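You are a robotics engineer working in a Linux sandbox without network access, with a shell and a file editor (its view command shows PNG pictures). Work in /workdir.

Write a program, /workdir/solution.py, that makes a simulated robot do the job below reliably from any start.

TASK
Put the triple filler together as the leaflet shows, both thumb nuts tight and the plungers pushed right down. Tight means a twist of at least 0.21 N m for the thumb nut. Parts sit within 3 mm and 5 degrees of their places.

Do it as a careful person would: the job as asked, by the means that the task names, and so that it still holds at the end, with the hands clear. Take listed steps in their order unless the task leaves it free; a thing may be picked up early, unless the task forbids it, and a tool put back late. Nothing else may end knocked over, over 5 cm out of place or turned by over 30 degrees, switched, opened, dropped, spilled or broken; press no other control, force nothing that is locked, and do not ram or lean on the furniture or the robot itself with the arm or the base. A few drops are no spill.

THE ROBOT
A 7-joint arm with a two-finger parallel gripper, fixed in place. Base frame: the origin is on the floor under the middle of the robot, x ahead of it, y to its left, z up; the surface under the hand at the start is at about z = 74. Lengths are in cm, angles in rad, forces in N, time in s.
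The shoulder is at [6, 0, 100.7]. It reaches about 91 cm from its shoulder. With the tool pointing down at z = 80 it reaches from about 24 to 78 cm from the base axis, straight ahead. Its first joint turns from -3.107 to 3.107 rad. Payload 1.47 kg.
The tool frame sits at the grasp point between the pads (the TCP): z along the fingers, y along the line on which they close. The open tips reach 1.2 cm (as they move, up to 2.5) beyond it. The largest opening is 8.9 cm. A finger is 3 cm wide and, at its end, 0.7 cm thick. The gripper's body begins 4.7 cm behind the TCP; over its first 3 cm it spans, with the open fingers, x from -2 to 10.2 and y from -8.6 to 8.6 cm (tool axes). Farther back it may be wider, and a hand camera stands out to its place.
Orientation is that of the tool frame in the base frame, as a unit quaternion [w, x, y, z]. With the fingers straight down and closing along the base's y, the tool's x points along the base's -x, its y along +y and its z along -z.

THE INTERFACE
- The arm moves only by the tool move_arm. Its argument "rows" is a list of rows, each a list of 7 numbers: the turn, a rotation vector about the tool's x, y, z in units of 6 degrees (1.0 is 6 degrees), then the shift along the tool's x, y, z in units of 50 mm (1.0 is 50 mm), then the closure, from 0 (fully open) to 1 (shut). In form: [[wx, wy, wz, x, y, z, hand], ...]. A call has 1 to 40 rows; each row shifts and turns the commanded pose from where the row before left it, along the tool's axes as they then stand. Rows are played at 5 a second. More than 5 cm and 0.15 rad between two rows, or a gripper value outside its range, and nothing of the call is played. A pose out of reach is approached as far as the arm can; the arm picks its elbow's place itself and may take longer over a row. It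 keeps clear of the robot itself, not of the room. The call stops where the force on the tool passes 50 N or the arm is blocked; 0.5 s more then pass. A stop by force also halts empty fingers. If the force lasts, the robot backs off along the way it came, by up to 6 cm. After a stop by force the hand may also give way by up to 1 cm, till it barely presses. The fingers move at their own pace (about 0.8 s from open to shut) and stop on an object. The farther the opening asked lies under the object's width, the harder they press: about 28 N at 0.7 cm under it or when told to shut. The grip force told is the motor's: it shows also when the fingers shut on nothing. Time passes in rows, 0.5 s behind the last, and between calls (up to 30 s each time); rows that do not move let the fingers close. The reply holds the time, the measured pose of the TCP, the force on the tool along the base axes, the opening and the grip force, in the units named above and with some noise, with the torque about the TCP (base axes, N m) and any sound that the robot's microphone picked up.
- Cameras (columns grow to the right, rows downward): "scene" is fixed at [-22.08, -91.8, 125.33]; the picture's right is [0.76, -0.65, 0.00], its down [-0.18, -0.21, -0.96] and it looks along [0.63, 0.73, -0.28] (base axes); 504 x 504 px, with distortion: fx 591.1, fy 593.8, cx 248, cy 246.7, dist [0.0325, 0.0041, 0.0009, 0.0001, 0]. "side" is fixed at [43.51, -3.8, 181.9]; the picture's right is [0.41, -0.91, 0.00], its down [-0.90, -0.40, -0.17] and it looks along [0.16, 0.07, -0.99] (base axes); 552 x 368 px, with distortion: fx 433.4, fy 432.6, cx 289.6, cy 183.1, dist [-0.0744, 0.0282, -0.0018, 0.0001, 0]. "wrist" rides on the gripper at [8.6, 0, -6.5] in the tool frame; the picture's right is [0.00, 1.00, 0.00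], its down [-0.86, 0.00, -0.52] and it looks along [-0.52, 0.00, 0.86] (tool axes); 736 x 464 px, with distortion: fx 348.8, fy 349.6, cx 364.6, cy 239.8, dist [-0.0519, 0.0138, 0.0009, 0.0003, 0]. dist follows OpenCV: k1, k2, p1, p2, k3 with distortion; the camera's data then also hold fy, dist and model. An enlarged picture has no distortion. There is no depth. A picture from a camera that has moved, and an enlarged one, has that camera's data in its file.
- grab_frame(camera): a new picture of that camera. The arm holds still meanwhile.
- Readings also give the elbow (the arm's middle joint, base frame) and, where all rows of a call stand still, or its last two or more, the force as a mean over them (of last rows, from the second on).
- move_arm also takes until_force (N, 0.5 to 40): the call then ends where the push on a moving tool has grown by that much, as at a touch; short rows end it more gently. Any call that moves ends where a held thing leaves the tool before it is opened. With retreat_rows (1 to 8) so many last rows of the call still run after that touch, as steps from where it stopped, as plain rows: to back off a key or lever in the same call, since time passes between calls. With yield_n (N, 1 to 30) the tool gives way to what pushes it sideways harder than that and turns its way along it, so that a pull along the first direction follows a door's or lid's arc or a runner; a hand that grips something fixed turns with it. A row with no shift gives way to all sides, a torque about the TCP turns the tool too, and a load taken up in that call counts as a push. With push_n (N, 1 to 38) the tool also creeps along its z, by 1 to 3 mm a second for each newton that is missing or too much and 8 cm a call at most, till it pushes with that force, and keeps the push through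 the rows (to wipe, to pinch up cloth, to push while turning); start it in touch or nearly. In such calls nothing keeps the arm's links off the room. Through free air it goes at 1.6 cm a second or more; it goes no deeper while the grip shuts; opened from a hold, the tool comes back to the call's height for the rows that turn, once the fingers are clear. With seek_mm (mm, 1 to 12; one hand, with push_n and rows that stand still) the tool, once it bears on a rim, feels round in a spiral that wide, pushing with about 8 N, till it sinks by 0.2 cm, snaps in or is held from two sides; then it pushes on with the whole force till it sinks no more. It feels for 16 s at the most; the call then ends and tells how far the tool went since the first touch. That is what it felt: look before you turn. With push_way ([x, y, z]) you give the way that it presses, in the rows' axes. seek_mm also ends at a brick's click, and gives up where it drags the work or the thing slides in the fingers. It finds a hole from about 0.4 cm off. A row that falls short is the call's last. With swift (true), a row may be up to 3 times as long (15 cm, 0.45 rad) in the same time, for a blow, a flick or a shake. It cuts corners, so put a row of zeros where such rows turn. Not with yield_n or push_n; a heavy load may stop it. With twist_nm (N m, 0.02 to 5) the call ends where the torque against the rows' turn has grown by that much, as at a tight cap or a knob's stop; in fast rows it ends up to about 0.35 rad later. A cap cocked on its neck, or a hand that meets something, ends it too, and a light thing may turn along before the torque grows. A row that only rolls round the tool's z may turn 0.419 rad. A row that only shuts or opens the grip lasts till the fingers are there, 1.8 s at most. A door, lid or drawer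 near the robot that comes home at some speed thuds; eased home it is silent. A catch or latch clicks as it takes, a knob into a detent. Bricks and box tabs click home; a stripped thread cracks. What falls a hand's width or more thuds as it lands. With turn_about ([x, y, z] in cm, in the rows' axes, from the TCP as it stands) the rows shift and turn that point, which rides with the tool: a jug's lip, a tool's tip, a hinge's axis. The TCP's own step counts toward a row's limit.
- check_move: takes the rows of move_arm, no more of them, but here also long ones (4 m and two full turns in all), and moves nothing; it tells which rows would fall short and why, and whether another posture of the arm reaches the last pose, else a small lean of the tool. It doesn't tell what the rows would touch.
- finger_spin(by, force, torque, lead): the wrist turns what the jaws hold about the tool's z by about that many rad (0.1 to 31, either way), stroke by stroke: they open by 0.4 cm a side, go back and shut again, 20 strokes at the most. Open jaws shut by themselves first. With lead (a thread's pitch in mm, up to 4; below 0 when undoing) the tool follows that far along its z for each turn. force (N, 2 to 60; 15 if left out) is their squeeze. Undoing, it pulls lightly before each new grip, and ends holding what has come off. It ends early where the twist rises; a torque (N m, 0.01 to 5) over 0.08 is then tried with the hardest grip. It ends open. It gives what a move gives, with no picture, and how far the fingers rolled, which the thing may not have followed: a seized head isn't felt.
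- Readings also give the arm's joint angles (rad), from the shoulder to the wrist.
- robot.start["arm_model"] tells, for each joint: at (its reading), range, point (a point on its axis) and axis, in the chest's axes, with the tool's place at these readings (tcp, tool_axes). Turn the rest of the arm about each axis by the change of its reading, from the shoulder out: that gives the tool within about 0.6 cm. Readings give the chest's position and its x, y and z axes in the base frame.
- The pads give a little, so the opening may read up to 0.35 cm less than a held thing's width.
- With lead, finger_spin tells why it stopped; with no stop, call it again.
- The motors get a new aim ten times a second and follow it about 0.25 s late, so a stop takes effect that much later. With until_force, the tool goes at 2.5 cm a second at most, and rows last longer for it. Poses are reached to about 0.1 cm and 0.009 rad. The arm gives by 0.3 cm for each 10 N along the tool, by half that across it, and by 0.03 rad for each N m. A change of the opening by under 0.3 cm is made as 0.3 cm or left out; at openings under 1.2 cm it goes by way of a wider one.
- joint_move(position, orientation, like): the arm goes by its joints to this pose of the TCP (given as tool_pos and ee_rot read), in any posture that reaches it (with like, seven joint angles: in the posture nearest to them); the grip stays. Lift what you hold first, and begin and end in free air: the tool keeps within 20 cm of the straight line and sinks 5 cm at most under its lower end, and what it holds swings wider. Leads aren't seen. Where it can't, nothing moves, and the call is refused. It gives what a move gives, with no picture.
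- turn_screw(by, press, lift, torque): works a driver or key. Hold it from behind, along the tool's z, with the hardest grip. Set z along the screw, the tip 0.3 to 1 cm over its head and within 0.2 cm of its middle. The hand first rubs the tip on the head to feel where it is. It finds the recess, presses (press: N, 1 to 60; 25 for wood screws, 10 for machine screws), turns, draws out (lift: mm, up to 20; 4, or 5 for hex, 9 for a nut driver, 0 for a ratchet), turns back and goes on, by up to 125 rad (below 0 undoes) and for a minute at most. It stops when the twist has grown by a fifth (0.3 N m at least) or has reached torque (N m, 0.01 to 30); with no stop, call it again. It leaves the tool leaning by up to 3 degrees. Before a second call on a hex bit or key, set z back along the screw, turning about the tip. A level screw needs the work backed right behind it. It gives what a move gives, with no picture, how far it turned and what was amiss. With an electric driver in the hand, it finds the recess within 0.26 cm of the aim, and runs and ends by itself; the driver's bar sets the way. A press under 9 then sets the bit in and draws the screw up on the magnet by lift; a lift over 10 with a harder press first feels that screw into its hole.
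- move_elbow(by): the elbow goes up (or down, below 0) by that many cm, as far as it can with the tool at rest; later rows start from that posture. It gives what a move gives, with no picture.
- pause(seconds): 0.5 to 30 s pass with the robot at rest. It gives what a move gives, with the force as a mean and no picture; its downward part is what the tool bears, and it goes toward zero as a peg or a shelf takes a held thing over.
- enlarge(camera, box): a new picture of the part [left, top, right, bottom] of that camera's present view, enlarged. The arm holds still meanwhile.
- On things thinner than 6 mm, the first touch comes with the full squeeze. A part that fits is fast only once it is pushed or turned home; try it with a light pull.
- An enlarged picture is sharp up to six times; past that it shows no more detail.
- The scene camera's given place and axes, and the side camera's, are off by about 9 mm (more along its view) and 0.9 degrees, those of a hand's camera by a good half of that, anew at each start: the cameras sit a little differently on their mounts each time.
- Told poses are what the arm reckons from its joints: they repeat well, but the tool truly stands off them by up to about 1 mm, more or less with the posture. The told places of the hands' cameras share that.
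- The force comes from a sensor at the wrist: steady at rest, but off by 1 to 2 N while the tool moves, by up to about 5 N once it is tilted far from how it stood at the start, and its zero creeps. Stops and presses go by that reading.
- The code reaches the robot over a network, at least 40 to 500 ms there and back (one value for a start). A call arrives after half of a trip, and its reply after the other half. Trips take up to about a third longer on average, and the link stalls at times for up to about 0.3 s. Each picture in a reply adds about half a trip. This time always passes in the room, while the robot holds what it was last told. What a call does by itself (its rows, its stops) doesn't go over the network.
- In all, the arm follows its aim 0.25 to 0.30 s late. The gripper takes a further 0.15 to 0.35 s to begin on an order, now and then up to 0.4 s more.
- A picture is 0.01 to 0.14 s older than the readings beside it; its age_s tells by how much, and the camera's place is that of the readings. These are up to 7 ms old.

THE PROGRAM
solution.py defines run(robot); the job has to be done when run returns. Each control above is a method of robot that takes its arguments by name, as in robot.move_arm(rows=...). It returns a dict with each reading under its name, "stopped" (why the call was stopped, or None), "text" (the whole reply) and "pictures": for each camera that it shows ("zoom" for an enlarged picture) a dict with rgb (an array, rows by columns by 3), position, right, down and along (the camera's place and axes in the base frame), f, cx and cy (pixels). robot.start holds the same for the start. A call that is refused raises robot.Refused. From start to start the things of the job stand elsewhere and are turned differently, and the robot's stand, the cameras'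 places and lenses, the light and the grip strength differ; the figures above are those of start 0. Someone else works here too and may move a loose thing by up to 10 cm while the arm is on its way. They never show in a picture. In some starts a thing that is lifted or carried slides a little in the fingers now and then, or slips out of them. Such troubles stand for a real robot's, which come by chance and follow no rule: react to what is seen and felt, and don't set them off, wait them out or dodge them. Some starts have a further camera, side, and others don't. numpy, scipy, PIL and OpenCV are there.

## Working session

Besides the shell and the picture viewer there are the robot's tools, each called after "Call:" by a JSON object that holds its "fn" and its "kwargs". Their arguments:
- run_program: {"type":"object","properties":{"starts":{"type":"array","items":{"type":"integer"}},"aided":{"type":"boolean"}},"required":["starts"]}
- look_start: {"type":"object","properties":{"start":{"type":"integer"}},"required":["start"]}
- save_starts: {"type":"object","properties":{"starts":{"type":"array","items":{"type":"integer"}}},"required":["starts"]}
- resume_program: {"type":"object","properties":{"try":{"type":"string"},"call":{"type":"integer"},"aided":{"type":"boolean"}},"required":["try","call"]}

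Start 0 reads:
time: 0.0
tool_pos: [37.87, 37.66, 106.32]
ee_rot: [0.0, 0.0, 1.0, 0.001]
contact_force: [0.0, 0.0, 0.0]
ft_torque: [0.0, 0.0, 0.0]
gripper_width: 8.88
grasp_force: 0.1
joint angles: [0.853, 0.047, 0.016, 1.71, 0.0, 1.382, -2.272]
elbow: [10.3, 5.0, 129.71]
chest position: [0.0, -0.0, 100.71]
chest axes: [[1.0, -0.0002, 0.0], [0.0002, 1.0, 0.0], [0.0, 0.0, 1.0]]
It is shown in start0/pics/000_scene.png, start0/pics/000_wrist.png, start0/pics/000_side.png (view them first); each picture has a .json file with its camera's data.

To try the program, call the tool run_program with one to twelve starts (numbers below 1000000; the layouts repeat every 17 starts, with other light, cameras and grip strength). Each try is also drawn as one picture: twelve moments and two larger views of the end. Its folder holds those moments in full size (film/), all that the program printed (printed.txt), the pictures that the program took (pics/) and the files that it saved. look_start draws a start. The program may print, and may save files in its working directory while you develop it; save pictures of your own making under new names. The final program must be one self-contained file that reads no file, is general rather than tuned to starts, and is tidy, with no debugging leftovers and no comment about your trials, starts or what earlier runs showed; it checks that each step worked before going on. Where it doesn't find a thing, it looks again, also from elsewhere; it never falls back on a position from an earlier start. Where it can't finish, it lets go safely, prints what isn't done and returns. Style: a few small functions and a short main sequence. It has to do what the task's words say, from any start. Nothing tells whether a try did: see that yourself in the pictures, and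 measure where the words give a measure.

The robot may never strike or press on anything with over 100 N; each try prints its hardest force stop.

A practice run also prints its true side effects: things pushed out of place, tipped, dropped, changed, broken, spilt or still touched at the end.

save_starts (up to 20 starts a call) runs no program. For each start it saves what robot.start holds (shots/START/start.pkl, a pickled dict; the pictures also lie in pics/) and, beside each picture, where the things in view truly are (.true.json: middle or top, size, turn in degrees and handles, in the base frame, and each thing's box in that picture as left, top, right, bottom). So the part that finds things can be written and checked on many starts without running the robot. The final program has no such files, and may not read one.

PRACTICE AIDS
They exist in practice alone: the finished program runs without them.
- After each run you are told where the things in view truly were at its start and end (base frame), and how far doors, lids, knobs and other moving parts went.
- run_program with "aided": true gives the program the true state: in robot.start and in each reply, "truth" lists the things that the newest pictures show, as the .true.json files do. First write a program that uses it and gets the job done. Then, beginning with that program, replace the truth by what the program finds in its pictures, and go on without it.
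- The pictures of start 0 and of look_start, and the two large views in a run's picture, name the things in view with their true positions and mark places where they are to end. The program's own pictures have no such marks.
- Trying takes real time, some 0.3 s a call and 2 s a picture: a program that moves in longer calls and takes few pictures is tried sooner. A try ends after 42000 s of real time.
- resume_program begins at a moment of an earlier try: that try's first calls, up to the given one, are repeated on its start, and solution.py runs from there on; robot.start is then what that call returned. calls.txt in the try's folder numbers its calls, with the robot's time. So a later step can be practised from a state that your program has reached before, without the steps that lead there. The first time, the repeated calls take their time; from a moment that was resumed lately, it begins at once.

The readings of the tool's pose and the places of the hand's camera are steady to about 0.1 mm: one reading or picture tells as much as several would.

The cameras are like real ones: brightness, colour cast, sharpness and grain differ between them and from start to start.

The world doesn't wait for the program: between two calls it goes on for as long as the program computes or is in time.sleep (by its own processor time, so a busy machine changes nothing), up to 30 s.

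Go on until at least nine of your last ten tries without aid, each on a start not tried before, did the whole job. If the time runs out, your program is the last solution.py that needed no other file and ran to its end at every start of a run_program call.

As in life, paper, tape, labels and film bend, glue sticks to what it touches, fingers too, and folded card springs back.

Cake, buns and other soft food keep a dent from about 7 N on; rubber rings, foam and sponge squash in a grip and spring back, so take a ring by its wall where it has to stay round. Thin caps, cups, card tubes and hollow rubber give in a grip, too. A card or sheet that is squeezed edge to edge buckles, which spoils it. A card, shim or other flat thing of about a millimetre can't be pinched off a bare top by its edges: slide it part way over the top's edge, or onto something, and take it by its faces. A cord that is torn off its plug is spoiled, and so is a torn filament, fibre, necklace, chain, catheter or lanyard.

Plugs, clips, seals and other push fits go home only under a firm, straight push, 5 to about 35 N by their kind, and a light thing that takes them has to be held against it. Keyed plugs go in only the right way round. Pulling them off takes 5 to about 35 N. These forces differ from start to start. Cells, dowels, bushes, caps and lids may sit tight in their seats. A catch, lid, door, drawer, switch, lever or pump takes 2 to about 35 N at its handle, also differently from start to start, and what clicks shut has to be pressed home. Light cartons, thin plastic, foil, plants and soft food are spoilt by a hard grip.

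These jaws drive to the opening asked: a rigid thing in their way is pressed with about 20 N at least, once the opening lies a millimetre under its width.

```bash
cd /workdir && ls -laR . | head -50 && cat start0/pics/*.json
```

```text
.:
total 16
drwxr-xr-x  4 agent agent 4096 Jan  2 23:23 .
drwxr-xr-x 22 root  root  4096 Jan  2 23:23 ..
drwxr-xr-x  2 agent agent 4096 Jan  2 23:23 pics
drwxr-xr-x  3 agent agent 4096 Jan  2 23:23 start0

./pics:
total 8
drwxr-xr-x 2 agent agent 4096 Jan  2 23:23 .
drwxr-xr-x 4 agent agent 4096 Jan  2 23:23 ..

./start0:
total 12
drwxr-xr-x 3 agent agent 4096 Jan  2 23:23 .
drwxr-xr-x 4 agent agent 4096 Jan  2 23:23 ..
drwxr-xr-x 2 agent agent 4096 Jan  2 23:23 pics

./start0/pics:
total 1184
drwxr-xr-x 2 agent agent   4096 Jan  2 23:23 .
drwxr-xr-x 3 agent agent   4096 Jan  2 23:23 ..
-rw-r--r-- 1 agent agent    274 Jan  1  1970 000_scene.json
-rw-r--r-- 1 agent agent 386007 Jan  1  1970 000_scene.png
-rw-r--r-- 1 agent agent    270 Jan  1  1970 000_side.json
-rw-r--r-- 1 agent agent 323110 Jan  1  1970 000_side.png
-rw-r--r-- 1 agent agent    271 Jan  1  1970 000_wrist.json
-rw-r--r-- 1 agent agent 477663 Jan  1  1970 000_wrist.png
{"position": [-22.08, -91.8, 125.33], "right": [0.7578, -0.6525, 0.0], "down": [-0.1803, -0.2094, -0.9611], "along": [0.6271, 0.7283, -0.2763], "f": 591.1, "cx": 248.0, "cy": 246.7, "fy": 593.8, "dist": [0.0325, 0.0041, 0.0009, 0.0001, 0], "model": "radial", "age_s": 0.102}{"position": [43.51, -3.8, 181.9], "right": [0.4108, -0.9117, 0.0], "down": [-0.8984, -0.4048, -0.1703], "along": [0.1553, 0.07, -0.9854], "f": 433.4, "cx": 289.6, "cy": 183.1, "fy": 432.6, "dist": [-0.0744, 0.0282, -0.0018, 0.0001, 0], "model": "radial", "age_s": 0.12}{"position": [29.31, 37.69, 112.73], "right": [0.0002, 1.0, 0.0003],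 "down": [0.8562, -0.0004, 0.5165], "along": [0.5165, 0.0001, -0.8562], "f": 348.8, "cx": 364.6, "cy": 239.8, "fy": 349.6, "dist": [-0.0519, 0.0138, 0.0009, 0.0003, 0], "model": "radial", "age_s": 0.026}
```

View /workdir/start0/pics/000_scene.png

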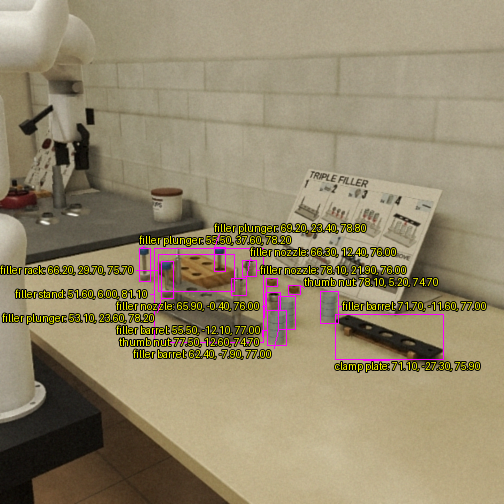

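View /workdir/start0/pics/000_wrist.png

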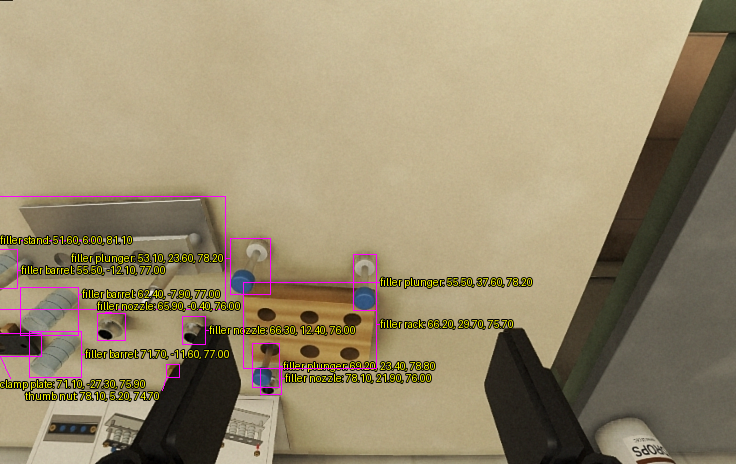

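View /workdir/start0/pics/000_side.png

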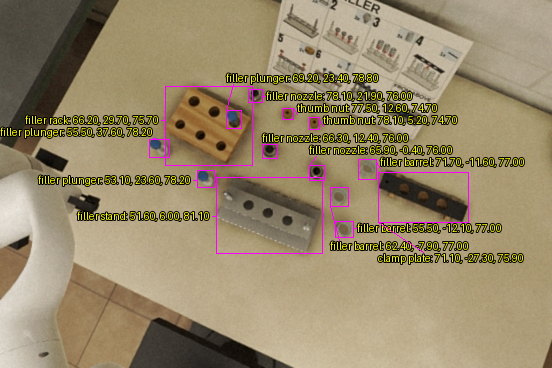

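Call:
{"fn": "save_starts", "kwargs": {"starts": [0,1,2,3,4,5,6,7,8,9,10,11,12,13,14,15,16]}}

```text
shots/0: start.pkl, pics/000_scene.true.json, pics/000_wrist.true.json, pics/000_side.true.json
shots/1: start.pkl, pics/000_scene.true.json, pics/000_wrist.true.json, pics/000_side.true.json
shots/2: start.pkl, pics/000_scene.true.json, pics/000_wrist.true.json, pics/000_side.true.json
shots/3: start.pkl, pics/000_scene.true.json, pics/000_wrist.true.json, pics/000_side.true.json
shots/4: start.pkl, pics/000_scene.true.json, pics/000_wrist.true.json, pics/000_side.true.json
shots/5: start.pkl, pics/000_scene.true.json, pics/000_wrist.true.json, pics/000_side.true.json
shots/6: start.pkl, pics/000_scene.true.json, pics/000_wrist.true.json, pics/000_side.true.json
shots/7: start.pkl, pics/000_scene.true.json, pics/000_wrist.true.json, pics/000_side.true.json
shots/8: start.pkl, pics/000_scene.true.json, pics/000_wrist.true.json, pics/000_side.true.json
shots/9: start.pkl, pics/000_scene.true.json, pics/000_wrist.true.json, pics/000_side.true.json
shots/10: start.pkl, pics/000_scene.true.json, pics/000_wrist.true.json, pics/000_side.true.json
shots/11: start.pkl, pics/000_scene.true.json, pics/000_wrist.true.json, pics/000_side.true.json
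shots/12: start.pkl, pics/000_scene.true.json, pics/000_wrist.true.json, pics/000_side.true.json
shots/13: start.pkl, pics/000_scene.true.json, pics/000_wrist.true.json, pics/000_side.true.json
shots/14: start.pkl, pics/000_scene.true.json, pics/000_wrist.true.json, pics/000_side.true.json
shots/15: start.pkl, pics/000_scene.true.json, pics/000_wrist.true.json, pics/000_side.true.json
shots/16: start.pkl, pics/000_scene.true.json, pics/000_wrist.true.json, pics/000_side.true.json
```

```bash
cd /workdir && ls -R shots | head -30; cat shots/0/pics/*side.true.json; python3 -c "
import pickle
d=pickle.load(open('shots/0/start.pkl','rb'))
for k,v in d.items():
    if k!='pictures': print(k,v)
print({k:list(v.keys()) for k,v in d['pictures'].items()})
"; nproc; free -g; python3 -V; pip list 2>/dev/null
```

```text
shots:
0
1
10
11
12
13
14
15
16
2
3
4
5
6
7
8
9

shots/0:
pics
start.pkl

shots/0/pics:
000_scene.json
000_scene.png
000_scene.true.json
000_side.json
000_side.png
000_side.true.json
{"time_s": 0.0, "things": [{"name": "filler stand", "centre": [51.6, 6.0, 81.1], "size": [24.0, 11.0, 14.1], "yaw": -87.0, "tilt": 0, "foot_top_z": [74.0, 88.1], "box": [216, 177, 322, 253]}, {"name": "filler nozzle", "centre": [65.9, -0.4, 76.0], "size": [3.6, 3.6, 4.1], "yaw": 108.0, "tilt": 0, "foot_top_z": [74.0, 78.1], "box": [309, 165, 324, 180]}, {"name": "filler barrel", "centre": [55.5, -12.1, 77.0], "size": [3.6, 3.6, 6.0], "yaw": -31.0, "tilt": 0, "foot_top_z": [74.0, 80.0], "box": [335, 221, 353, 237]}, {"name": "filler plunger", "centre": [55.5, 37.6, 78.2], "size": [2.7, 2.7, 8.4], "yaw": -165.0, "tilt": 0, "foot_top_z": [74.0, 82.4], "box": [149, 139, 169, 157]}, {"name": "filler nozzle", "centre": [78.1, 21.9, 76.0], "size": [3.6, 3.6, 4.1], "yaw": -96.0, "tilt": 0, "foot_top_z":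 [74.0, 78.1], "box": [248, 89, 262, 102]}, {"name": "filler barrel", "centre": [62.4, -7.9, 77.0], "size": [3.6, 3.6, 6.0], "yaw": 117.0, "tilt": 0, "foot_top_z": [74.0, 80.0], "box": [330, 187, 348, 206]}, {"name": "filler plunger", "centre": [53.1, 23.6, 78.2], "size": [2.7, 2.7, 8.4], "yaw": -132.0, "tilt": 0, "foot_top_z": [74.0, 82.4], "box": [197, 170, 214, 187]}, {"name": "filler nozzle", "centre": [66.3, 12.4, 76.0], "size": [3.6, 3.6, 4.1], "yaw": 133.0, "tilt": 0, "foot_top_z": [74.0, 78.1], "box": [262, 144, 277, 158]}, {"name": "filler barrel", "centre": [71.7, -11.6, 77.0], "size": [3.6, 3.6, 6.0], "yaw": -2.0, "tilt": 0, "foot_top_z": [74.0, 80.0], "box": [358, 159, 376, 179]}, {"name": "filler plunger", "centre": [69.2, 23.4, 78.8], "size": [2.7, 2.7, 8.4], "yaw": -94.0, "tilt": 0, "foot_top_z": [74.6, 83.0], "box": [226, 110, 241, 128]}, {"name": "clamp plate", "centre": [71.1, -27.3, 75.9], "size": [22.4, 4.4, 0.6], "yaw": -89.0, "tilt": 0, "foot_top_z": [75.6, 76.2], "box": [378, 172, 468, 222]}, {"name": "thumb nut", "centre": [77.5, 12.6, 74.7], "size": [2.8, 2.8, 1.5], "yaw": 142.0, "tilt": 0, "foot_top_z": [74.0, 75.5], "box": [282, 108, 293, 119]}, {"name": "thumb nut", "centre": [78.1, 5.2, 74.7], "size": [2.8, 2.8, 1.5], "yaw": -44.0, "tilt": 0, "foot_top_z": [74.0, 75.5], "box": [309, 117, 319, 129]}, {"name": "filler rack", "centre": [66.2, 29.7, 75.7], "size": [18.0, 13.0, 3.4], "yaw": -94.0, "tilt": 0, "foot_top_z": [74.0, 77.4], "box": [165, 86, 252, 165]}]}stopped None
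text time: 0.0
tool_pos: [37.87, 37.66, 106.32]
ee_rot: [0.0, 0.0, 1.0, 0.001]
contact_force: [0.0, 0.0, 0.0]
ft_torque: [0.0, 0.0, 0.0]
gripper_width: 8.88
grasp_force: 0.1
joint angles: [0.853, 0.047, 0.016, 1.71, 0.0, 1.382, -2.272]
elbow: [10.3, 5.0, 129.71]
chest position: [0.0, -0.0, 100.71]
chest axes: [[1.0, -0.0002, 0.0], [0.0002, 1.0, 0.0], [0.0, 0.0, 1.0]]
time 0.0
tool_pos [37.87, 37.66, 106.32]
ee_rot [0.0, 0.0, 1.0, 0.001]
contact_force [0.0, 0.0, 0.0]
ft_torque [0.0, 0.0, 0.0]
gripper_width 8.88
grasp_force 0.1
joint angles [0.853, 0.047, 0.016, 1.71, 0.0, 1.382, -2.272]
elbow [10.3, 5.0, 129.71]
chest position [0.0, -0.0, 100.71]
chest axes [[1.0, -0.0002, 0.0], [0.0002, 1.0, 0.0], [0.0, 0.0, 1.0]]
arm_model {'at': [0.85434, 0.04695, 0.01484, 1.71095, -0.00052, 1.38265, -2.27259], 'range': [[-3.05433, 3.05433], [-2.02458, 2.05949], [-3.05433, 3.05433], [-0.05236, 3.15905], [-3.05433, 3.05433], [-1.65806, 3.10669], [-3.05433, 3.05433]], 'point': [[6.0, 0.0, 0.0], [6.0, 0.0, 0.0], [6.9, 1.04, 29.27], [10.29, 5.04, 29.02], [32.94, 31.84, 30.27], [32.94, 31.84, 30.27], [37.85, 37.66, 20.58]], 'axis': [[0.0, 0.0, 1.0], [-0.7541, 0.6568, 0.0], [0.0308, 0.0354, 0.9989], [-0.7637, 0.6455, 0.0007], [0.6342, 0.7505, -0.186], [-0.7638, 0.6454, 0.0002], [0.0006, 0.0009, -1.0]], 'slides': [False, False, False, False, False, False, False], 'tcp': [37.86, 37.67, 5.6], 'tool_axes': [[-1.0, -0.0002, -0.0006], [-0.0002, 1.0, 0.0009], [0.0006, 0.0009, -1.0]]}
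{'scene': ['position', 'right', 'down', 'along', 'f', 'cx', 'cy', 'fy', 'dist', 'model', 'age_s', 'rgb'], 'wrist': ['position', 'right', 'down', 'along', 'f', 'cx', 'cy', 'fy', 'dist', 'model', 'age_s', 'rgb'], 'side': ['position', 'right', 'down', 'along', 'f', 'cx', 'cy', 'fy', 'dist', 'model', 'age_s', 'rgb']}
2
               total        used        free      shared  buff/cache   available
Mem:               3           0           3           0           0           3
Swap:              0           0           0
Python 3.13.15
```

```bash
cd /workdir && python3 -c "
import pickle,json,numpy as np,cv2,scipy
print(cv2.__version__, scipy.__version__, np.__version__)
for s in range(17):
    d=pickle.load(open(f'shots/{s}/start.pkl','rb'))
    print('==',s,d['tool_pos'],d['ee_rot'],d['chest position'],d['joint angles'],{k:v['position'] for k,v in d['pictures'].items()})
    T={}
    for c in d['pictures']:
        for t in json.load(open(f'shots/{s}/pics/000_{c}.true.json'))['things']:
            T[(t['name'],tuple(t['centre']))]=t
    for k in sorted(T):
        t=T[k]; print('   ',t['name'],t['centre'],t['size'],t['yaw'],t['tilt'],t['foot_top_z'], 'r=%.1f'%np.hypot(*t['centre'][:2]), [x for x in t if x not in ('name','centre','size','yaw','tilt','foot_top_z','box')])
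"

```

```text
4.12.0 1.16.1 2.3.5
== 0 [37.87, 37.66, 106.32] [0.0, 0.0, 1.0, 0.001] [0.0, -0.0, 100.71] [0.853, 0.047, 0.016, 1.71, 0.0, 1.382, -2.272] {'scene': array([-22.08, -91.8 , 125.33]), 'wrist': array([ 29.31,  37.69, 112.73]), 'side': array([ 43.51,  -3.8 , 181.9 ])}
    clamp plate [71.1, -27.3, 75.9] [22.4, 4.4, 0.6] -89.0 0 [75.6, 76.2] r=76.2 []
    filler barrel [55.5, -12.1, 77.0] [3.6, 3.6, 6.0] -31.0 0 [74.0, 80.0] r=56.8 []
    filler barrel [62.4, -7.9, 77.0] [3.6, 3.6, 6.0] 117.0 0 [74.0, 80.0] r=62.9 []
    filler barrel [71.7, -11.6, 77.0] [3.6, 3.6, 6.0] -2.0 0 [74.0, 80.0] r=72.6 []
    filler nozzle [65.9, -0.4, 76.0] [3.6, 3.6, 4.1] 108.0 0 [74.0, 78.1] r=65.9 []
    filler nozzle [66.3, 12.4, 76.0] [3.6, 3.6, 4.1] 133.0 0 [74.0, 78.1] r=67.4 []
    filler nozzle [78.1, 21.9, 76.0] [3.6, 3.6, 4.1] -96.0 0 [74.0, 78.1] r=81.1 []
    filler plunger [53.1, 23.6, 78.2] [2.7, 2.7, 8.4] -132.0 0 [74.0, 82.4] r=58.1 []
    filler plunger [55.5, 37.6, 78.2] [2.7, 2.7, 8.4] -165.0 0 [74.0, 82.4] r=67.0 []
    filler plunger [69.2, 23.4, 78.8] [2.7, 2.7, 8.4] -94.0 0 [74.6, 83.0] r=73.0 []
    filler rack [66.2, 29.7, 75.7] [18.0, 13.0, 3.4] -94.0 0 [74.0, 77.4] r=72.6 []
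    filler stand [51.6, 6.0, 81.1] [24.0, 11.0, 14.1] -87.0 0 [74.0, 88.1] r=51.9 []
    thumb nut [77.5, 12.6, 74.7] [2.8, 2.8, 1.5] 142.0 0 [74.0, 75.5] r=78.5 []
    thumb nut [78.1, 5.2, 74.7] [2.8, 2.8, 1.5] -44.0 0 [74.0, 75.5] r=78.3 []
== 1 [16.8, 33.12, 100.39] [0.0, 0.0, 1.0, 0.0] [-0.01, 0.03, 100.7] [1.271, -0.435, -0.012, 2.354, -0.005, 1.222, -1.881] {'scene': array([ 22.88,  93.92, 126.25]), 'wrist': array([  8.25,  33.18, 106.82]), 'side': array([ 31.79,   1.9 , 185.06])}
    clamp plate [71.1, -19.3, 75.9] [22.4, 4.4, 0.6] -92.0 0 [75.6, 76.2] r=73.7 []
    filler barrel [55.5, -21.0, 77.0] [3.6, 3.6, 6.0] 170.0 0 [74.0, 80.0] r=59.3 []
    filler barrel [57.3, -28.7, 77.0] [3.6, 3.6, 6.0] -31.0 0 [74.0, 80.0] r=64.1 []
    filler barrel [76.3, -2.6, 77.0] [3.6, 3.6, 6.0] 65.0 0 [74.0, 80.0] r=76.3 []
    filler nozzle [65.3, 48.6, 76.0] [3.6, 3.6, 4.1] 128.0 0 [74.0, 78.1] r=81.4 []
    filler nozzle [78.6, 34.7, 76.0] [3.6, 3.6, 4.1] -128.0 0 [74.0, 78.1] r=85.9 []
    filler nozzle [79.4, 43.7, 76.0] [3.6, 3.6, 4.1] -98.0 0 [74.0, 78.1] r=90.6 []
    filler plunger [50.6, 27.2, 78.2] [2.7, 2.7, 8.4] -12.0 0 [74.0, 82.4] r=57.4 []
    filler plunger [51.4, 39.0, 78.2] [2.7, 2.7, 8.4] -135.0 0 [74.0, 82.4] r=64.5 []
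    filler plunger [70.0, 26.0, 78.8] [2.7, 2.7, 8.4] -90.0 0 [74.6, 83.0] r=74.7 []
    filler stand [54.3, 5.8, 81.1] [24.0, 11.0, 14.1] -103.0 0 [74.0, 88.1] r=54.6 []
    thumb nut [66.0, 8.0, 74.7] [2.8, 2.8, 1.5] 116.0 0 [74.0, 75.5] r=66.5 []
    thumb nut [66.6, -3.6, 74.7] [2.8, 2.8, 1.5] -99.0 0 [74.0, 75.5] r=66.7 []
== 2 [42.25, 4.48, 105.55] [0.0, 0.0, 1.0, 0.0] [0.01, -0.01, 100.7] [1.424, -0.792, -0.901, 2.126, -0.592, 1.576, -2.447] {'scene': array([ 45.64, -80.69, 114.11]), 'wrist': array([ 33.73,   4.5 , 112.  ]), 'side': array([ 25.24,  39.52, 208.33])}
    clamp plate [69.6, -23.6, 75.9] [22.4, 4.4, 0.6] -97.0 0 [75.6, 76.2] r=73.5 []
    filler barrel [44.3, -16.0, 77.0] [3.6, 3.6, 6.0] 46.0 0 [74.0, 80.0] r=47.1 []
    filler barrel [54.3, -1.5, 77.0] [3.6, 3.6, 6.0] -38.0 0 [74.0, 80.0] r=54.3 []
    filler barrel [76.9, -8.0, 77.0] [3.6, 3.6, 6.0] 138.0 0 [74.0, 80.0] r=77.3 []
    filler nozzle [48.5, 13.0, 76.0] [3.6, 3.6, 4.1] -130.0 0 [74.0, 78.1] r=50.2 []
    filler nozzle [49.3, 5.4, 76.0] [3.6, 3.6, 4.1] 29.0 0 [74.0, 78.1] r=49.6 []
    filler nozzle [81.5, 39.2, 76.0] [3.6, 3.6, 4.1] 4.0 0 [74.0, 78.1] r=90.4 []
    filler plunger [58.3, 30.7, 78.8] [2.7, 2.7, 8.4] -88.0 0 [74.6, 83.0] r=65.9 []
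    filler plunger [58.5, 24.7, 78.8] [2.7, 2.7, 8.4] -88.0 0 [74.6, 83.0] r=63.5 []
    filler plunger [61.1, 44.4, 78.2] [2.7, 2.7, 8.4] 119.0 0 [74.0, 82.4] r=75.5 []
    filler rack [54.8, 30.6, 75.7] [18.0, 13.0, 3.4] -88.0 0 [74.0, 77.4] r=62.8 []
    filler stand [64.5, 3.8, 81.1] [24.0, 11.0, 14.1] -90.0 0 [74.0, 88.1] r=64.6 []
    thumb nut [72.8, 18.9, 74.7] [2.8, 2.8, 1.5] -95.0 0 [74.0, 75.5] r=75.2 []
    thumb nut [74.0, 6.3, 74.7] [2.8, 2.8, 1.5] 163.0 0 [74.0, 75.5] r=74.3 []
== 3 [46.03, -5.16, 104.42] [0.0, 0.0, 1.0, 0.0] [0.02, 0.01, 100.69] [-1.621, -0.801, 1.059, 2.035, 0.677, 1.574, 2.414] {'scene': array([ -3.59, -61.4 , 118.69]), 'wrist': array([ 37.49,  -5.16, 110.88]), 'side': array([ 41.42,  10.65, 179.92])}
    clamp plate [64.9, -24.8, 75.9] [22.4, 4.4, 0.6] -80.0 0 [75.6, 76.2] r=69.5 []
    filler barrel [46.1, 3.1, 77.0] [3.6, 3.6, 6.0] 83.0 0 [74.0, 80.0] r=46.2 []
    filler barrel [48.6, -32.4, 77.0] [3.6, 3.6, 6.0] -123.0 0 [74.0, 80.0] r=58.4 []
    filler barrel [51.6, -3.4, 77.0] [3.6, 3.6, 6.0] 38.0 0 [74.0, 80.0] r=51.7 []
    filler nozzle [48.7, 19.2, 76.0] [3.6, 3.6, 4.1] 42.0 0 [74.0, 78.1] r=52.3 []
    filler nozzle [52.1, 7.6, 76.0] [3.6, 3.6, 4.1] -112.0 0 [74.0, 78.1] r=52.7 []
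    filler nozzle [76.0, 13.8, 76.0] [3.6, 3.6, 4.1] -122.0 0 [74.0, 78.1] r=77.2 []
    filler plunger [52.0, 33.1, 78.2] [2.7, 2.7, 8.4] 41.0 0 [74.0, 82.4] r=61.6 []
    filler plunger [68.7, 26.1, 78.8] [2.7, 2.7, 8.4] -88.0 0 [74.6, 83.0] r=73.5 []
    filler plunger [68.9, 20.1, 78.8] [2.7, 2.7, 8.4] -88.0 0 [74.6, 83.0] r=71.8 []
    filler stand [63.1, 2.8, 81.1] [24.0, 11.0, 14.1] -92.0 0 [74.0, 88.1] r=63.2 []
    plate rest [64.9, -24.8, 74.8] [16.2, 6.0, 1.6] -80.0 0 [74.0, 75.6] r=69.5 []
    thumb nut [77.2, -3.5, 74.7] [2.8, 2.8, 1.5] -106.0 0 [74.0, 75.5] r=77.3 []
    thumb nut [79.9, 5.3, 74.7] [2.8, 2.8, 1.5] 3.0 0 [74.0, 75.5] r=80.1 []
== 4 [38.99, -21.54, 109.59] [0.0, 0.0, 1.0, 0.0] [-0.0, -0.0, 100.7] [-0.705, -0.283, 0.106, 1.962, 0.03, 1.463, 2.536] {'scene': array([  1.95,  62.71, 124.58]), 'wrist': array([ 30.44, -21.5 , 116.05]), 'side': array([ 33.06,  27.01, 173.77])}
    clamp plate [71.9, -25.3, 75.9] [22.4, 4.4, 0.6] -91.0 0 [75.6, 76.2] r=76.2 []
    filler barrel [45.3, -6.1, 77.0] [3.6, 3.6, 6.0] 89.0 0 [74.0, 80.0] r=45.7 []
    filler barrel [52.9, -9.7, 77.0] [3.6, 3.6, 6.0] -42.0 0 [74.0, 80.0] r=53.8 []
    filler barrel [61.1, -5.7, 77.0] [3.6, 3.6, 6.0] 126.0 0 [74.0, 80.0] r=61.4 []
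    filler nozzle [71.5, 16.4, 76.0] [3.6, 3.6, 4.1] 154.0 0 [74.0, 78.1] r=73.4 []
    filler nozzle [73.3, 8.8, 76.0] [3.6, 3.6, 4.1] 74.0 0 [74.0, 78.1] r=73.8 []
    filler nozzle [77.9, 30.0, 76.0] [3.6, 3.6, 4.1] -86.0 0 [74.0, 78.1] r=83.5 []
    filler plunger [46.7, 20.7, 78.2] [2.7, 2.7, 8.4] 33.0 0 [74.0, 82.4] r=51.1 []
    filler plunger [49.2, 31.3, 78.2] [2.7, 2.7, 8.4] -77.0 0 [74.0, 82.4] r=58.3 []
    filler plunger [70.0, 26.0, 78.8] [2.7, 2.7, 8.4] -90.0 0 [74.6, 83.0] r=74.7 []
    filler stand [54.6, 8.9, 81.1] [24.0, 11.0, 14.1] 4.0 0 [74.0, 88.1] r=55.3 []
    thumb nut [68.7, -3.1, 74.7] [2.8, 2.8, 1.5] -17.0 0 [74.0, 75.5] r=68.8 []
    thumb nut [74.2, 3.1, 74.7] [2.8, 2.8, 1.5] -106.0 0 [74.0, 75.5] r=74.3 []
== 5 [35.88, 30.69, 109.15] [-0.002, 0.002, 1.0, 0.001] [-0.01, -0.0, 100.69] [0.785, -0.166, 0.009, 1.862, 0.005, 1.445, -2.344] {'scene': array([  4.54, -69.11, 128.93]), 'wrist': array([ 27.4 ,  30.76, 115.62]), 'side': array([ 43.08, -35.48, 175.81])}
    clamp plate [65.9, -28.2, 75.9] [22.4, 4.4, 0.6] -87.0 0 [75.6, 76.2] r=71.7 []
    filler barrel [52.1, -40.9, 77.0] [3.6, 3.6, 6.0] -64.0 0 [74.0, 80.0] r=66.2 []
    filler barrel [53.3, -26.0, 77.0] [3.6, 3.6, 6.0] 152.0 0 [74.0, 80.0] r=59.3 []
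    filler barrel [79.2, -25.4, 77.0] [3.6, 3.6, 6.0] -177.0 0 [74.0, 80.0] r=83.2 []
    filler nozzle [64.3, -1.1, 76.0] [3.6, 3.6, 4.1] -174.0 0 [74.0, 78.1] r=64.3 []
    filler nozzle [75.5, 10.7, 76.0] [3.6, 3.6, 4.1] 25.0 0 [74.0, 78.1] r=76.3 []
    filler nozzle [81.9, 25.1, 76.0] [3.6, 3.6, 4.1] -155.0 0 [74.0, 78.1] r=85.7 []
    filler plunger [58.6, 24.0, 78.8] [2.7, 2.7, 8.4] -102.0 0 [74.6, 83.0] r=63.3 []
    filler plunger [59.9, 10.0, 78.2] [2.7, 2.7, 8.4] 64.0 0 [74.0, 82.4] r=60.7 []
    filler plunger [70.3, 26.5, 78.2] [2.7, 2.7, 8.4] 82.0 0 [74.0, 82.4] r=75.1 []
    filler rack [55.1, 24.7, 75.7] [18.0, 13.0, 3.4] -102.0 0 [74.0, 77.4] r=60.4 []
    filler stand [52.4, -7.6, 81.1] [24.0, 11.0, 14.1] 104.0 0 [74.0, 88.1] r=52.9 []
    thumb nut [76.0, -15.1, 74.7] [2.8, 2.8, 1.5] 71.0 0 [74.0, 75.5] r=77.5 []
    thumb nut [79.6, -10.3, 74.7] [2.8, 2.8, 1.5] -90.0 0 [74.0, 75.5] r=80.3 []
== 6 [26.12, 30.45, 108.87] [0.0, 0.0, 1.0, 0.0] [0.02, -0.0, 100.68] [0.977, -0.38, 0.009, 2.068, 0.003, 1.454, -2.157] {'scene': array([  0.79,  69.4 , 120.58]), 'wrist': array([ 17.56,  30.49, 115.3 ]), 'side': array([ 25.77,  -7.24, 178.94])}
    clamp plate [68.5, -28.1, 75.9] [22.4, 4.4, 0.6] -79.0 0 [75.6, 76.2] r=74.0 []
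    filler barrel [51.2, -7.5, 77.0] [3.6, 3.6, 6.0] 148.0 0 [74.0, 80.0] r=51.7 []
    filler barrel [51.4, -27.0, 77.0] [3.6, 3.6, 6.0] 39.0 0 [74.0, 80.0] r=58.1 []
    filler barrel [73.9, -10.8, 77.0] [3.6, 3.6, 6.0] 139.0 0 [74.0, 80.0] r=74.7 []
    filler nozzle [50.6, 18.3, 76.0] [3.6, 3.6, 4.1] -72.0 0 [74.0, 78.1] r=53.8 []
    filler nozzle [52.2, 35.4, 76.0] [3.6, 3.6, 4.1] -97.0 180 [74.0, 78.1] r=63.1 []
    filler nozzle [81.8, 25.8, 76.0] [3.6, 3.6, 4.1] -116.0 0 [74.0, 78.1] r=85.8 []
    filler plunger [58.9, 16.2, 78.2] [2.7, 2.7, 8.4] 106.0 0 [74.0, 82.4] r=61.1 []
    filler plunger [59.3, 40.8, 78.2] [2.7, 2.7, 8.4] -119.0 0 [74.0, 82.4] r=72.0 []
    filler plunger [67.8, 29.6, 78.8] [2.7, 2.7, 8.4] -108.0 0 [74.6, 83.0] r=74.0 []
    filler stand [63.8, -0.2, 81.1] [24.0, 11.0, 14.1] -88.0 0 [74.0, 88.1] r=63.8 []
    thumb nut [74.8, 2.3, 74.7] [2.8, 2.8, 1.5] 136.0 0 [74.0, 75.5] r=74.8 []
    thumb nut [76.4, 8.3, 74.7] [2.8, 2.8, 1.5] 31.0 0 [74.0, 75.5] r=76.8 []
== 7 [48.2, 8.38, 104.32] [0.0, 0.0, 1.0, 0.0] [0.0, -0.01, 100.7] [1.628, -0.555, -1.141, 1.972, -0.504, 1.44, -2.52] {'scene': array([ 31.54,  84.19, 117.28]), 'wrist': array([ 39.68,   8.44, 110.78]), 'side': array([ 17.49,  10.61, 212.75])}
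    clamp plate [66.7, -27.2, 75.9] [22.4, 4.4, 0.6] -107.0 0 [75.6, 76.2] r=72.0 []
    filler barrel [48.7, -29.9, 77.0] [3.6, 3.6, 6.0] 168.0 0 [74.0, 80.0] r=57.1 []
    filler barrel [55.2, -22.6, 77.0] [3.6, 3.6, 6.0] 73.0 0 [74.0, 80.0] r=59.6 []
    filler barrel [79.0, -14.0, 77.0] [3.6, 3.6, 6.0] -156.0 0 [74.0, 80.0] r=80.2 []
    filler nozzle [49.0, 7.8, 76.0] [3.6, 3.6, 4.1] 42.0 0 [74.0, 78.1] r=49.6 []
    filler nozzle [77.8, 2.4, 76.0] [3.6, 3.6, 4.1] -151.0 0 [74.0, 78.1] r=77.8 []
    filler nozzle [78.0, 11.7, 76.0] [3.6, 3.6, 4.1] -69.0 0 [74.0, 78.1] r=78.9 []
    filler plunger [51.0, 36.2, 78.2] [2.7, 2.7, 8.4] 27.0 0 [74.0, 82.4] r=62.5 []
    filler plunger [52.1, 20.3, 78.2] [2.7, 2.7, 8.4] 78.0 0 [74.0, 82.4] r=55.9 []
    filler plunger [60.1, 14.3, 78.2] [2.7, 2.7, 8.4] -105.0 0 [74.0, 82.4] r=61.8 []
    filler rack [66.5, 27.0, 75.7] [18.0, 13.0, 3.4] -90.0 0 [74.0, 77.4] r=71.8 []
    filler stand [51.2, -5.3, 81.1] [24.0, 11.0, 14.1] 12.0 0 [74.0, 88.1] r=51.5 []
    thumb nut [68.5, 1.5, 74.7] [2.8, 2.8, 1.5] 169.0 0 [74.0, 75.5] r=68.5 []
    thumb nut [74.8, -5.5, 74.7] [2.8, 2.8, 1.5] 159.0 0 [74.0, 75.5] r=75.0 []
== 8 [38.29, -26.02, 108.67] [0.0, 0.0, 1.0, 0.0] [-0.0, 0.01, 100.7] [-0.632, -0.216, -0.042, 1.927, -0.009, 1.431, 2.471] {'scene': array([ -1.3 ,  47.73, 106.5 ]), 'wrist': array([ 29.72, -25.98, 115.11]), 'side': array([ 40.44,  -1.88, 176.45])}
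    clamp plate [70.5, -37.5, 75.9] [22.4, 4.4, 0.6] -84.0 0 [75.6, 76.2] r=79.9 []
    filler barrel [51.8, -43.0, 77.0] [3.6, 3.6, 6.0] -170.0 0 [74.0, 80.0] r=67.3 []
    filler barrel [55.3, -29.0, 77.0] [3.6, 3.6, 6.0] 139.0 0 [74.0, 80.0] r=62.4 []
    filler barrel [81.7, -41.1, 77.0] [3.6, 3.6, 6.0] 177.0 0 [74.0, 80.0] r=91.5 []
    filler nozzle [64.7, 0.2, 76.0] [3.6, 3.6, 4.1] -102.0 0 [74.0, 78.1] r=64.7 []
    filler nozzle [73.5, -9.7, 76.0] [3.6, 3.6, 4.1] 105.0 0 [74.0, 78.1] r=74.1 []
    filler nozzle [80.3, 10.2, 76.0] [3.6, 3.6, 4.1] 175.0 0 [74.0, 78.1] r=80.9 []
    filler plunger [52.5, 11.7, 78.2] [2.7, 2.7, 8.4] 94.0 0 [74.0, 82.4] r=53.8 []
    filler plunger [70.8, 4.8, 78.2] [2.7, 2.7, 8.4] -144.0 0 [74.0, 82.4] r=71.0 []
    filler plunger [72.8, 18.0, 78.8] [2.7, 2.7, 8.4] -90.0 0 [74.6, 83.0] r=75.0 []
    filler stand [54.2, -9.3, 81.1] [24.0, 11.0, 14.1] 85.0 0 [74.0, 88.1] r=55.0 []
    thumb nut [71.9, -1.1, 74.7] [2.8, 2.8, 1.5] -73.0 0 [74.0, 75.5] r=71.9 []
    thumb nut [72.5, -18.1, 74.7] [2.8, 2.8, 1.5] -40.0 0 [74.0, 75.5] r=74.7 []
== 9 [41.08, 8.26, 105.9] [0.0, 0.001, 1.0, 0.0] [-0.02, 0.0, 100.69] [1.485, -0.773, -0.869, 2.133, -0.564, 1.571, -2.358] {'scene': array([ 26.09, -91.97, 118.18]), 'wrist': array([ 32.53,   8.29, 112.31]), 'side': array([ 39.83,   7.59, 179.87])}
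    clamp plate [67.8, -41.5, 75.9] [22.4, 4.4, 0.6] -93.0 0 [75.6, 76.2] r=79.5 []
    filler barrel [45.1, -32.5, 77.0] [3.6, 3.6, 6.0] 0.0 0 [74.0, 80.0] r=55.6 []
    filler barrel [56.7, -34.2, 77.0] [3.6, 3.6, 6.0] 96.0 0 [74.0, 80.0] r=66.2 []
    filler barrel [78.9, -34.7, 77.0] [3.6, 3.6, 6.0] -115.0 0 [74.0, 80.0] r=86.2 []
    filler nozzle [47.7, 29.0, 76.0] [3.6, 3.6, 4.1] -95.0 0 [74.0, 78.1] r=55.8 []
    filler nozzle [50.5, 15.7, 76.0] [3.6, 3.6, 4.1] 11.0 0 [74.0, 78.1] r=52.9 []
    filler nozzle [58.9, 21.8, 76.0] [3.6, 3.6, 4.1] -90.0 0 [74.0, 78.1] r=62.8 []
    filler plunger [65.7, 29.0, 78.2] [2.7, 2.7, 8.4] -73.0 0 [74.0, 82.4] r=71.8 []
    filler plunger [72.7, 7.5, 78.8] [2.7, 2.7, 8.4] -114.0 0 [74.6, 83.0] r=73.1 []
    filler plunger [75.1, 13.0, 78.8] [2.7, 2.7, 8.4] -114.0 0 [74.6, 83.0] r=76.2 []
    filler rack [71.9, 14.4, 75.7] [18.0, 13.0, 3.4] -114.0 0 [74.0, 77.4] r=73.3 []
    filler stand [56.7, -14.7, 81.1] [24.0, 11.0, 14.1] -76.0 0 [74.0, 88.1] r=58.6 []
    thumb nut [70.0, -25.9, 74.7] [2.8, 2.8, 1.5] 169.0 0 [74.0, 75.5] r=74.6 []
    thumb nut [70.8, -1.7, 74.7] [2.8, 2.8, 1.5] 156.0 0 [74.0, 75.5] r=70.8 []
== 10 [42.74, 32.02, 102.09] [0.0, 0.0, 1.0, 0.001] [0.0, -0.0, 100.69] [0.677, 0.03, 0.038, 1.85, 0.0, 1.26, -2.424] {'scene': array([ -2.33, 104.53, 129.58]), 'wrist': array([ 34.22,  32.04, 108.53]), 'side': array([ 29.29, -17.02, 177.64])}
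    clamp plate [71.7, -23.8, 75.9] [22.4, 4.4, 0.6] -91.0 0 [75.6, 76.2] r=75.5 []
    filler barrel [48.5, -29.5, 77.0] [3.6, 3.6, 6.0] 178.0 0 [74.0, 80.0] r=56.8 []
    filler barrel [61.3, -37.7, 77.0] [3.6, 3.6, 6.0] -64.0 0 [74.0, 80.0] r=72.0 []
    filler barrel [79.2, -27.8, 77.0] [3.6, 3.6, 6.0] -13.0 0 [74.0, 80.0] r=83.9 []
    filler nozzle [69.8, 6.3, 76.0] [3.6, 3.6, 4.1] 156.0 0 [74.0, 78.1] r=70.1 []
    filler nozzle [77.1, 37.6, 76.0] [3.6, 3.6, 4.1] 164.0 0 [74.0, 78.1] r=85.8 []
    filler nozzle [82.9, 23.4, 76.0] [3.6, 3.6, 4.1] 158.0 0 [74.0, 78.1] r=86.1 []
    filler plunger [63.5, 15.1, 78.8] [2.7, 2.7, 8.4] -101.0 0 [74.6, 83.0] r=65.3 []
    filler plunger [63.5, 35.3, 78.2] [2.7, 2.7, 8.4] -162.0 0 [74.0, 82.4] r=72.7 []
    filler plunger [64.6, 21.0, 78.8] [2.7, 2.7, 8.4] -101.0 0 [74.6, 83.0] r=67.9 []
    filler rack [61.2, 21.7, 75.7] [18.0, 13.0, 3.4] -101.0 0 [74.0, 77.4] r=64.9 []
    filler stand [52.0, -6.7, 81.1] [24.0, 11.0, 14.1] 140.0 0 [74.0, 88.1] r=52.4 []
    thumb nut [73.3, -2.2, 74.7] [2.8, 2.8, 1.5] -18.0 0 [74.0, 75.5] r=73.3 []
    thumb nut [74.1, 12.5, 74.7] [2.8, 2.8, 1.5] 99.0 0 [74.0, 75.5] r=75.1 []
== 11 [36.73, -13.12, 108.42] [-0.001, 0.0, 1.0, 0.001] [-0.0, -0.01, 100.7] [-1.639, -0.84, 0.778, 2.122, 0.553, 1.676, 2.147] {'scene': array([ 15.01,  75.61, 107.23]), 'wrist': array([ 28.17, -13.11, 114.87]), 'side': array([ 40.42,  -8.77, 180.62])}
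    clamp plate [74.3, -27.6, 75.9] [22.4, 4.4, 0.6] -97.0 0 [75.6, 76.2] r=79.3 []
    filler barrel [41.5, -25.6, 77.0] [3.6, 3.6, 6.0] 82.0 0 [74.0, 80.0] r=48.8 []
    filler barrel [55.3, -17.3, 77.0] [3.6, 3.6, 6.0] 108.0 0 [74.0, 80.0] r=57.9 []
    filler barrel [58.7, -25.6, 77.0] [3.6, 3.6, 6.0] -174.0 0 [74.0, 80.0] r=64.0 []
    filler nozzle [42.3, 11.8, 76.0] [3.6, 3.6, 4.1] 125.0 0 [74.0, 78.1] r=43.9 []
    filler nozzle [65.5, 15.8, 76.0] [3.6, 3.6, 4.1] -2.0 0 [74.0, 78.1] r=67.4 []
    filler nozzle [81.7, 32.3, 76.0] [3.6, 3.6, 4.1] -59.0 0 [74.0, 78.1] r=87.9 []
    filler plunger [54.1, 30.2, 78.2] [2.7, 2.7, 8.4] -96.0 0 [74.0, 82.4] r=62.0 []
    filler plunger [57.1, 23.7, 78.2] [2.7, 2.7, 8.4] 66.0 0 [74.0, 82.4] r=61.8 []
    filler plunger [70.0, 21.0, 78.8] [2.7, 2.7, 8.4] -90.0 0 [74.6, 83.0] r=73.1 []
    filler stand [63.5, 0.0, 81.1] [24.0, 11.0, 14.1] -90.0 0 [74.0, 88.1] r=63.5 []
    thumb nut [76.0, -4.4, 74.7] [2.8, 2.8, 1.5] -159.0 0 [74.0, 75.5] r=76.1 []
    thumb nut [78.4, 1.1, 74.7] [2.8, 2.8, 1.5] 6.0 0 [74.0, 75.5] r=78.4 []
== 12 [49.43, -1.62, 106.99] [0.0, 0.0, 1.0, 0.0] [0.0, 0.0, 100.7] [1.513, -0.642, -1.154, 1.873, -0.579, 1.564, -2.69] {'scene': array([ 20.65, -83.88, 123.88]), 'wrist': array([ 40.86,  -1.58, 113.45]), 'side': array([ 31.7 ,  18.44, 176.96])}
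    clamp plate [71.2, -30.9, 75.9] [22.4, 4.4, 0.6] -89.0 0 [75.6, 76.2] r=77.6 []
    filler barrel [45.6, -33.1, 77.0] [3.6, 3.6, 6.0] -110.0 0 [74.0, 80.0] r=56.3 []
    filler barrel [52.6, -42.1, 77.0] [3.6, 3.6, 6.0] -175.0 0 [74.0, 80.0] r=67.4 []
    filler barrel [80.0, -13.3, 77.0] [3.6, 3.6, 6.0] 27.0 0 [74.0, 80.0] r=81.1 []
    filler nozzle [52.3, 30.5, 76.0] [3.6, 3.6, 4.1] -166.0 0 [74.0, 78.1] r=60.5 []
    filler nozzle [52.5, 3.2, 76.0] [3.6, 3.6, 4.1] -113.0 0 [74.0, 78.1] r=52.6 []
    filler nozzle [79.4, 15.2, 76.0] [3.6, 3.6, 4.1] -92.0 0 [74.0, 78.1] r=80.8 []
    filler plunger [44.0, 10.5, 78.2] [2.7, 2.7, 8.4] -138.0 0 [74.0, 82.4] r=45.2 []
    filler plunger [44.5, 25.5, 78.2] [2.7, 2.7, 8.4] -119.0 0 [74.0, 82.4] r=51.3 []
    filler plunger [54.2, 14.0, 78.2] [2.7, 2.7, 8.4] -174.0 0 [74.0, 82.4] r=56.0 []
    filler rack [66.5, 22.0, 75.7] [18.0, 13.0, 3.4] -90.0 0 [74.0, 77.4] r=70.0 []
    filler stand [63.5, -5.0, 81.1] [24.0, 11.0, 14.1] -90.0 0 [74.0, 88.1] r=63.7 []
    thumb nut [73.7, -15.1, 74.7] [2.8, 2.8, 1.5] 59.0 0 [74.0, 75.5] r=75.2 []
    thumb nut [76.3, -3.9, 74.7] [2.8, 2.8, 1.5] 124.0 0 [74.0, 75.5] r=76.4 []
== 13 [46.36, -26.56, 99.68] [0.001, 0.0, 1.0, 0.0] [-0.01, 0.0, 100.69] [-0.482, 0.024, -0.101, 1.927, 0.003, 1.187, 2.557] {'scene': array([ 12.47,  69.31, 128.32]), 'wrist': array([ 37.8 , -26.53, 106.08]), 'side': array([ 31.84,  23.15, 178.42])}
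    clamp plate [71.5, -34.2, 75.9] [22.4, 4.4, 0.6] -67.0 0 [75.6, 76.2] r=79.3 []
    filler barrel [51.4, -30.8, 77.0] [3.6, 3.6, 6.0] 49.0 0 [74.0, 80.0] r=59.9 []
    filler barrel [54.2, -21.9, 77.0] [3.6, 3.6, 6.0] -103.0 0 [74.0, 80.0] r=58.5 []
    filler barrel [57.3, -42.9, 77.0] [3.6, 3.6, 6.0] -38.0 0 [74.0, 80.0] r=71.6 []
    filler nozzle [55.6, 13.6, 76.0] [3.6, 3.6, 4.1] 164.0 0 [74.0, 78.1] r=57.2 []
    filler nozzle [57.2, 31.0, 76.0] [3.6, 3.6, 4.1] -122.0 0 [74.0, 78.1] r=65.1 []
    filler nozzle [85.8, 17.3, 76.0] [3.6, 3.6, 4.1] 110.0 0 [74.0, 78.1] r=87.5 []
    filler plunger [44.7, 11.5, 78.2] [2.7, 2.7, 8.4] -61.0 0 [74.0, 82.4] r=46.2 []
    filler plunger [72.2, 18.8, 78.8] [2.7, 2.7, 8.4] -85.0 0 [74.6, 83.0] r=74.6 []
    filler plunger [72.7, 12.9, 78.8] [2.7, 2.7, 8.4] -85.0 0 [74.6, 83.0] r=73.8 []
    filler stand [57.6, -2.0, 81.1] [24.0, 11.0, 14.1] 166.0 0 [74.0, 88.1] r=57.6 []
    plate rest [71.5, -34.2, 74.8] [16.2, 6.0, 1.6] -67.0 0 [74.0, 75.6] r=79.3 []
    thumb nut [69.8, -19.9, 74.7] [2.8, 2.8, 1.5] -98.0 0 [74.0, 75.5] r=72.6 []
    thumb nut [77.6, 2.4, 74.7] [2.8, 2.8, 1.5] 20.0 0 [74.0, 75.5] r=77.6 []
== 14 [36.89, -33.19, 103.28] [0.0, 0.0, 1.0, 0.0] [0.01, -0.01, 100.7] [-0.801, -0.086, -0.019, 1.948, -0.002, 1.279, 2.321] {'scene': array([  5.21,  57.  , 114.29]), 'wrist': array([ 28.32, -33.19, 109.68]), 'side': array([ 30.66,   1.74, 175.99])}
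    clamp plate [72.5, -35.5, 75.9] [22.4, 4.4, 0.6] -92.0 0 [75.6, 76.2] r=80.7 []
    filler barrel [51.5, -44.0, 77.0] [3.6, 3.6, 6.0] -63.0 0 [74.0, 80.0] r=67.7 []
    filler barrel [58.4, -49.8, 77.0] [3.6, 3.6, 6.0] -30.0 0 [74.0, 80.0] r=76.8 []
    filler barrel [83.6, -38.1, 77.0] [3.6, 3.6, 6.0] -146.0 0 [74.0, 80.0] r=91.9 []
    filler nozzle [44.6, 11.5, 76.0] [3.6, 3.6, 4.1] 0.0 0 [74.0, 78.1] r=46.1 []
    filler nozzle [46.0, 26.6, 76.0] [3.6, 3.6, 4.1] 41.0 0 [74.0, 78.1] r=53.1 []
    filler nozzle [85.9, 21.8, 76.0] [3.6, 3.6, 4.1] -108.0 0 [74.0, 78.1] r=88.6 []
    filler plunger [68.7, 30.9, 78.2] [2.7, 2.7, 8.4] 92.0 0 [74.0, 82.4] r=75.3 []
    filler plunger [70.0, 23.1, 78.8] [2.7, 2.7, 8.4] 150.0 0 [74.6, 83.0] r=73.7 []
    filler plunger [73.0, 2.3, 78.2] [2.7, 2.7, 8.4] 89.0 0 [74.0, 82.4] r=73.0 []
    filler stand [54.5, -6.7, 81.1] [24.0, 11.0, 14.1] -145.0 0 [74.0, 88.1] r=54.9 []
    thumb nut [72.2, -19.9, 74.7] [2.8, 2.8, 1.5] -118.0 0 [74.0, 75.5] r=74.9 []
    thumb nut [72.9, -6.4, 74.7] [2.8, 2.8, 1.5] -68.0 0 [74.0, 75.5] r=73.2 []
== 15 [38.34, -31.08, 101.56] [0.0, 0.0, 1.0, 0.0] [-0.02, -0.0, 100.71] [-0.771, -0.098, 0.005, 2.007, 0.0, 1.23, 2.375] {'scene': array([ 26.81,  76.34, 120.57]), 'wrist': array([ 29.81, -31.04, 108.03]), 'side': array([ 37.78, -10.61, 183.59])}
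    clamp plate [70.3, -36.0, 75.9] [22.4, 4.4, 0.6] -97.0 0 [75.6, 76.2] r=79.0 []
    filler barrel [43.7, -32.2, 77.0] [3.6, 3.6, 6.0] -112.0 0 [74.0, 80.0] r=54.3 []
    filler barrel [60.6, -37.4, 77.0] [3.6, 3.6, 6.0] 59.0 0 [74.0, 80.0] r=71.2 []
    filler barrel [76.0, -14.8, 77.0] [3.6, 3.6, 6.0] 145.0 0 [74.0, 80.0] r=77.4 []
    filler nozzle [53.3, 16.7, 76.0] [3.6, 3.6, 4.1] -153.0 0 [74.0, 78.1] r=55.9 []
    filler nozzle [59.2, -0.7, 76.0] [3.6, 3.6, 4.1] 21.0 0 [74.0, 78.1] r=59.2 []
    filler nozzle [76.8, 2.2, 76.0] [3.6, 3.6, 4.1] -16.0 0 [74.0, 78.1] r=76.8 []
    filler plunger [46.0, 11.7, 78.2] [2.7, 2.7, 8.4] -91.0 0 [74.0, 82.4] r=47.5 []
    filler plunger [62.3, 9.5, 78.2] [2.7, 2.7, 8.4] 15.0 0 [74.0, 82.4] r=63.0 []
    filler plunger [70.6, 31.4, 78.8] [2.7, 2.7, 8.4] -91.0 0 [74.6, 83.0] r=77.3 []
    filler stand [53.8, -11.4, 81.1] [24.0, 11.0, 14.1] 180.0 0 [74.0, 88.1] r=55.0 []
    plate rest [70.3, -36.0, 74.8] [16.2, 6.0, 1.6] -97.0 0 [74.0, 75.6] r=79.0 []
    thumb nut [66.4, -1.4, 74.7] [2.8, 2.8, 1.5] 80.0 0 [74.0, 75.5] r=66.4 []
    thumb nut [77.9, -6.0, 74.7] [2.8, 2.8, 1.5] -102.0 0 [74.0, 75.5] r=78.1 []
== 16 [42.79, -17.72, 107.49] [0.0, 0.0, 1.0, 0.0] [-0.01, -0.0, 100.7] [-0.77, -0.251, 0.279, 1.983, 0.07, 1.401, 2.63] {'scene': array([ 17.36,  83.36, 122.85]), 'wrist': array([ 34.22, -17.68, 113.92]), 'side': array([ 32.74, -15.13, 182.08])}
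    clamp plate [72.0, -27.3, 75.9] [22.4, 4.4, 0.6] -84.0 0 [75.6, 76.2] r=77.0 []
    filler barrel [64.0, 5.9, 77.0] [3.6, 3.6, 6.0] 84.0 0 [74.0, 80.0] r=64.3 []
    filler barrel [64.5, -14.5, 77.0] [3.6, 3.6, 6.0] 125.0 0 [74.0, 80.0] r=66.1 []
    filler barrel [80.2, -25.4, 77.0] [3.6, 3.6, 6.0] -159.0 0 [74.0, 80.0] r=84.1 []
    filler nozzle [56.8, 42.1, 76.0] [3.6, 3.6, 4.1] -153.0 0 [74.0, 78.1] r=70.7 []
    filler nozzle [66.5, -0.8, 76.0] [3.6, 3.6, 4.1] 20.0 0 [74.0, 78.1] r=66.5 []
    filler nozzle [79.0, 8.6, 76.0] [3.6, 3.6, 4.1] -130.0 0 [74.0, 78.1] r=79.5 []
    filler plunger [54.0, 31.0, 78.2] [2.7, 2.7, 8.4] 134.0 0 [74.0, 82.4] r=62.3 []
    filler plunger [55.4, 24.7, 78.2] [2.7, 2.7, 8.4] 125.0 0 [74.0, 82.4] r=60.7 []
    filler plunger [75.8, 15.6, 78.2] [2.7, 2.7, 8.4] -23.0 0 [74.0, 82.4] r=77.4 []
    filler stand [49.2, -3.4, 81.1] [24.0, 11.0, 14.1] 71.0 0 [74.0, 88.1] r=49.3 []
    thumb nut [72.2, -8.1, 74.7] [2.8, 2.8, 1.5] -53.0 0 [74.0, 75.5] r=72.7 []
    thumb nut [77.6, 1.7, 74.7] [2.8, 2.8, 1.5] -60.0 0 [74.0, 75.5] r=77.6 []
```

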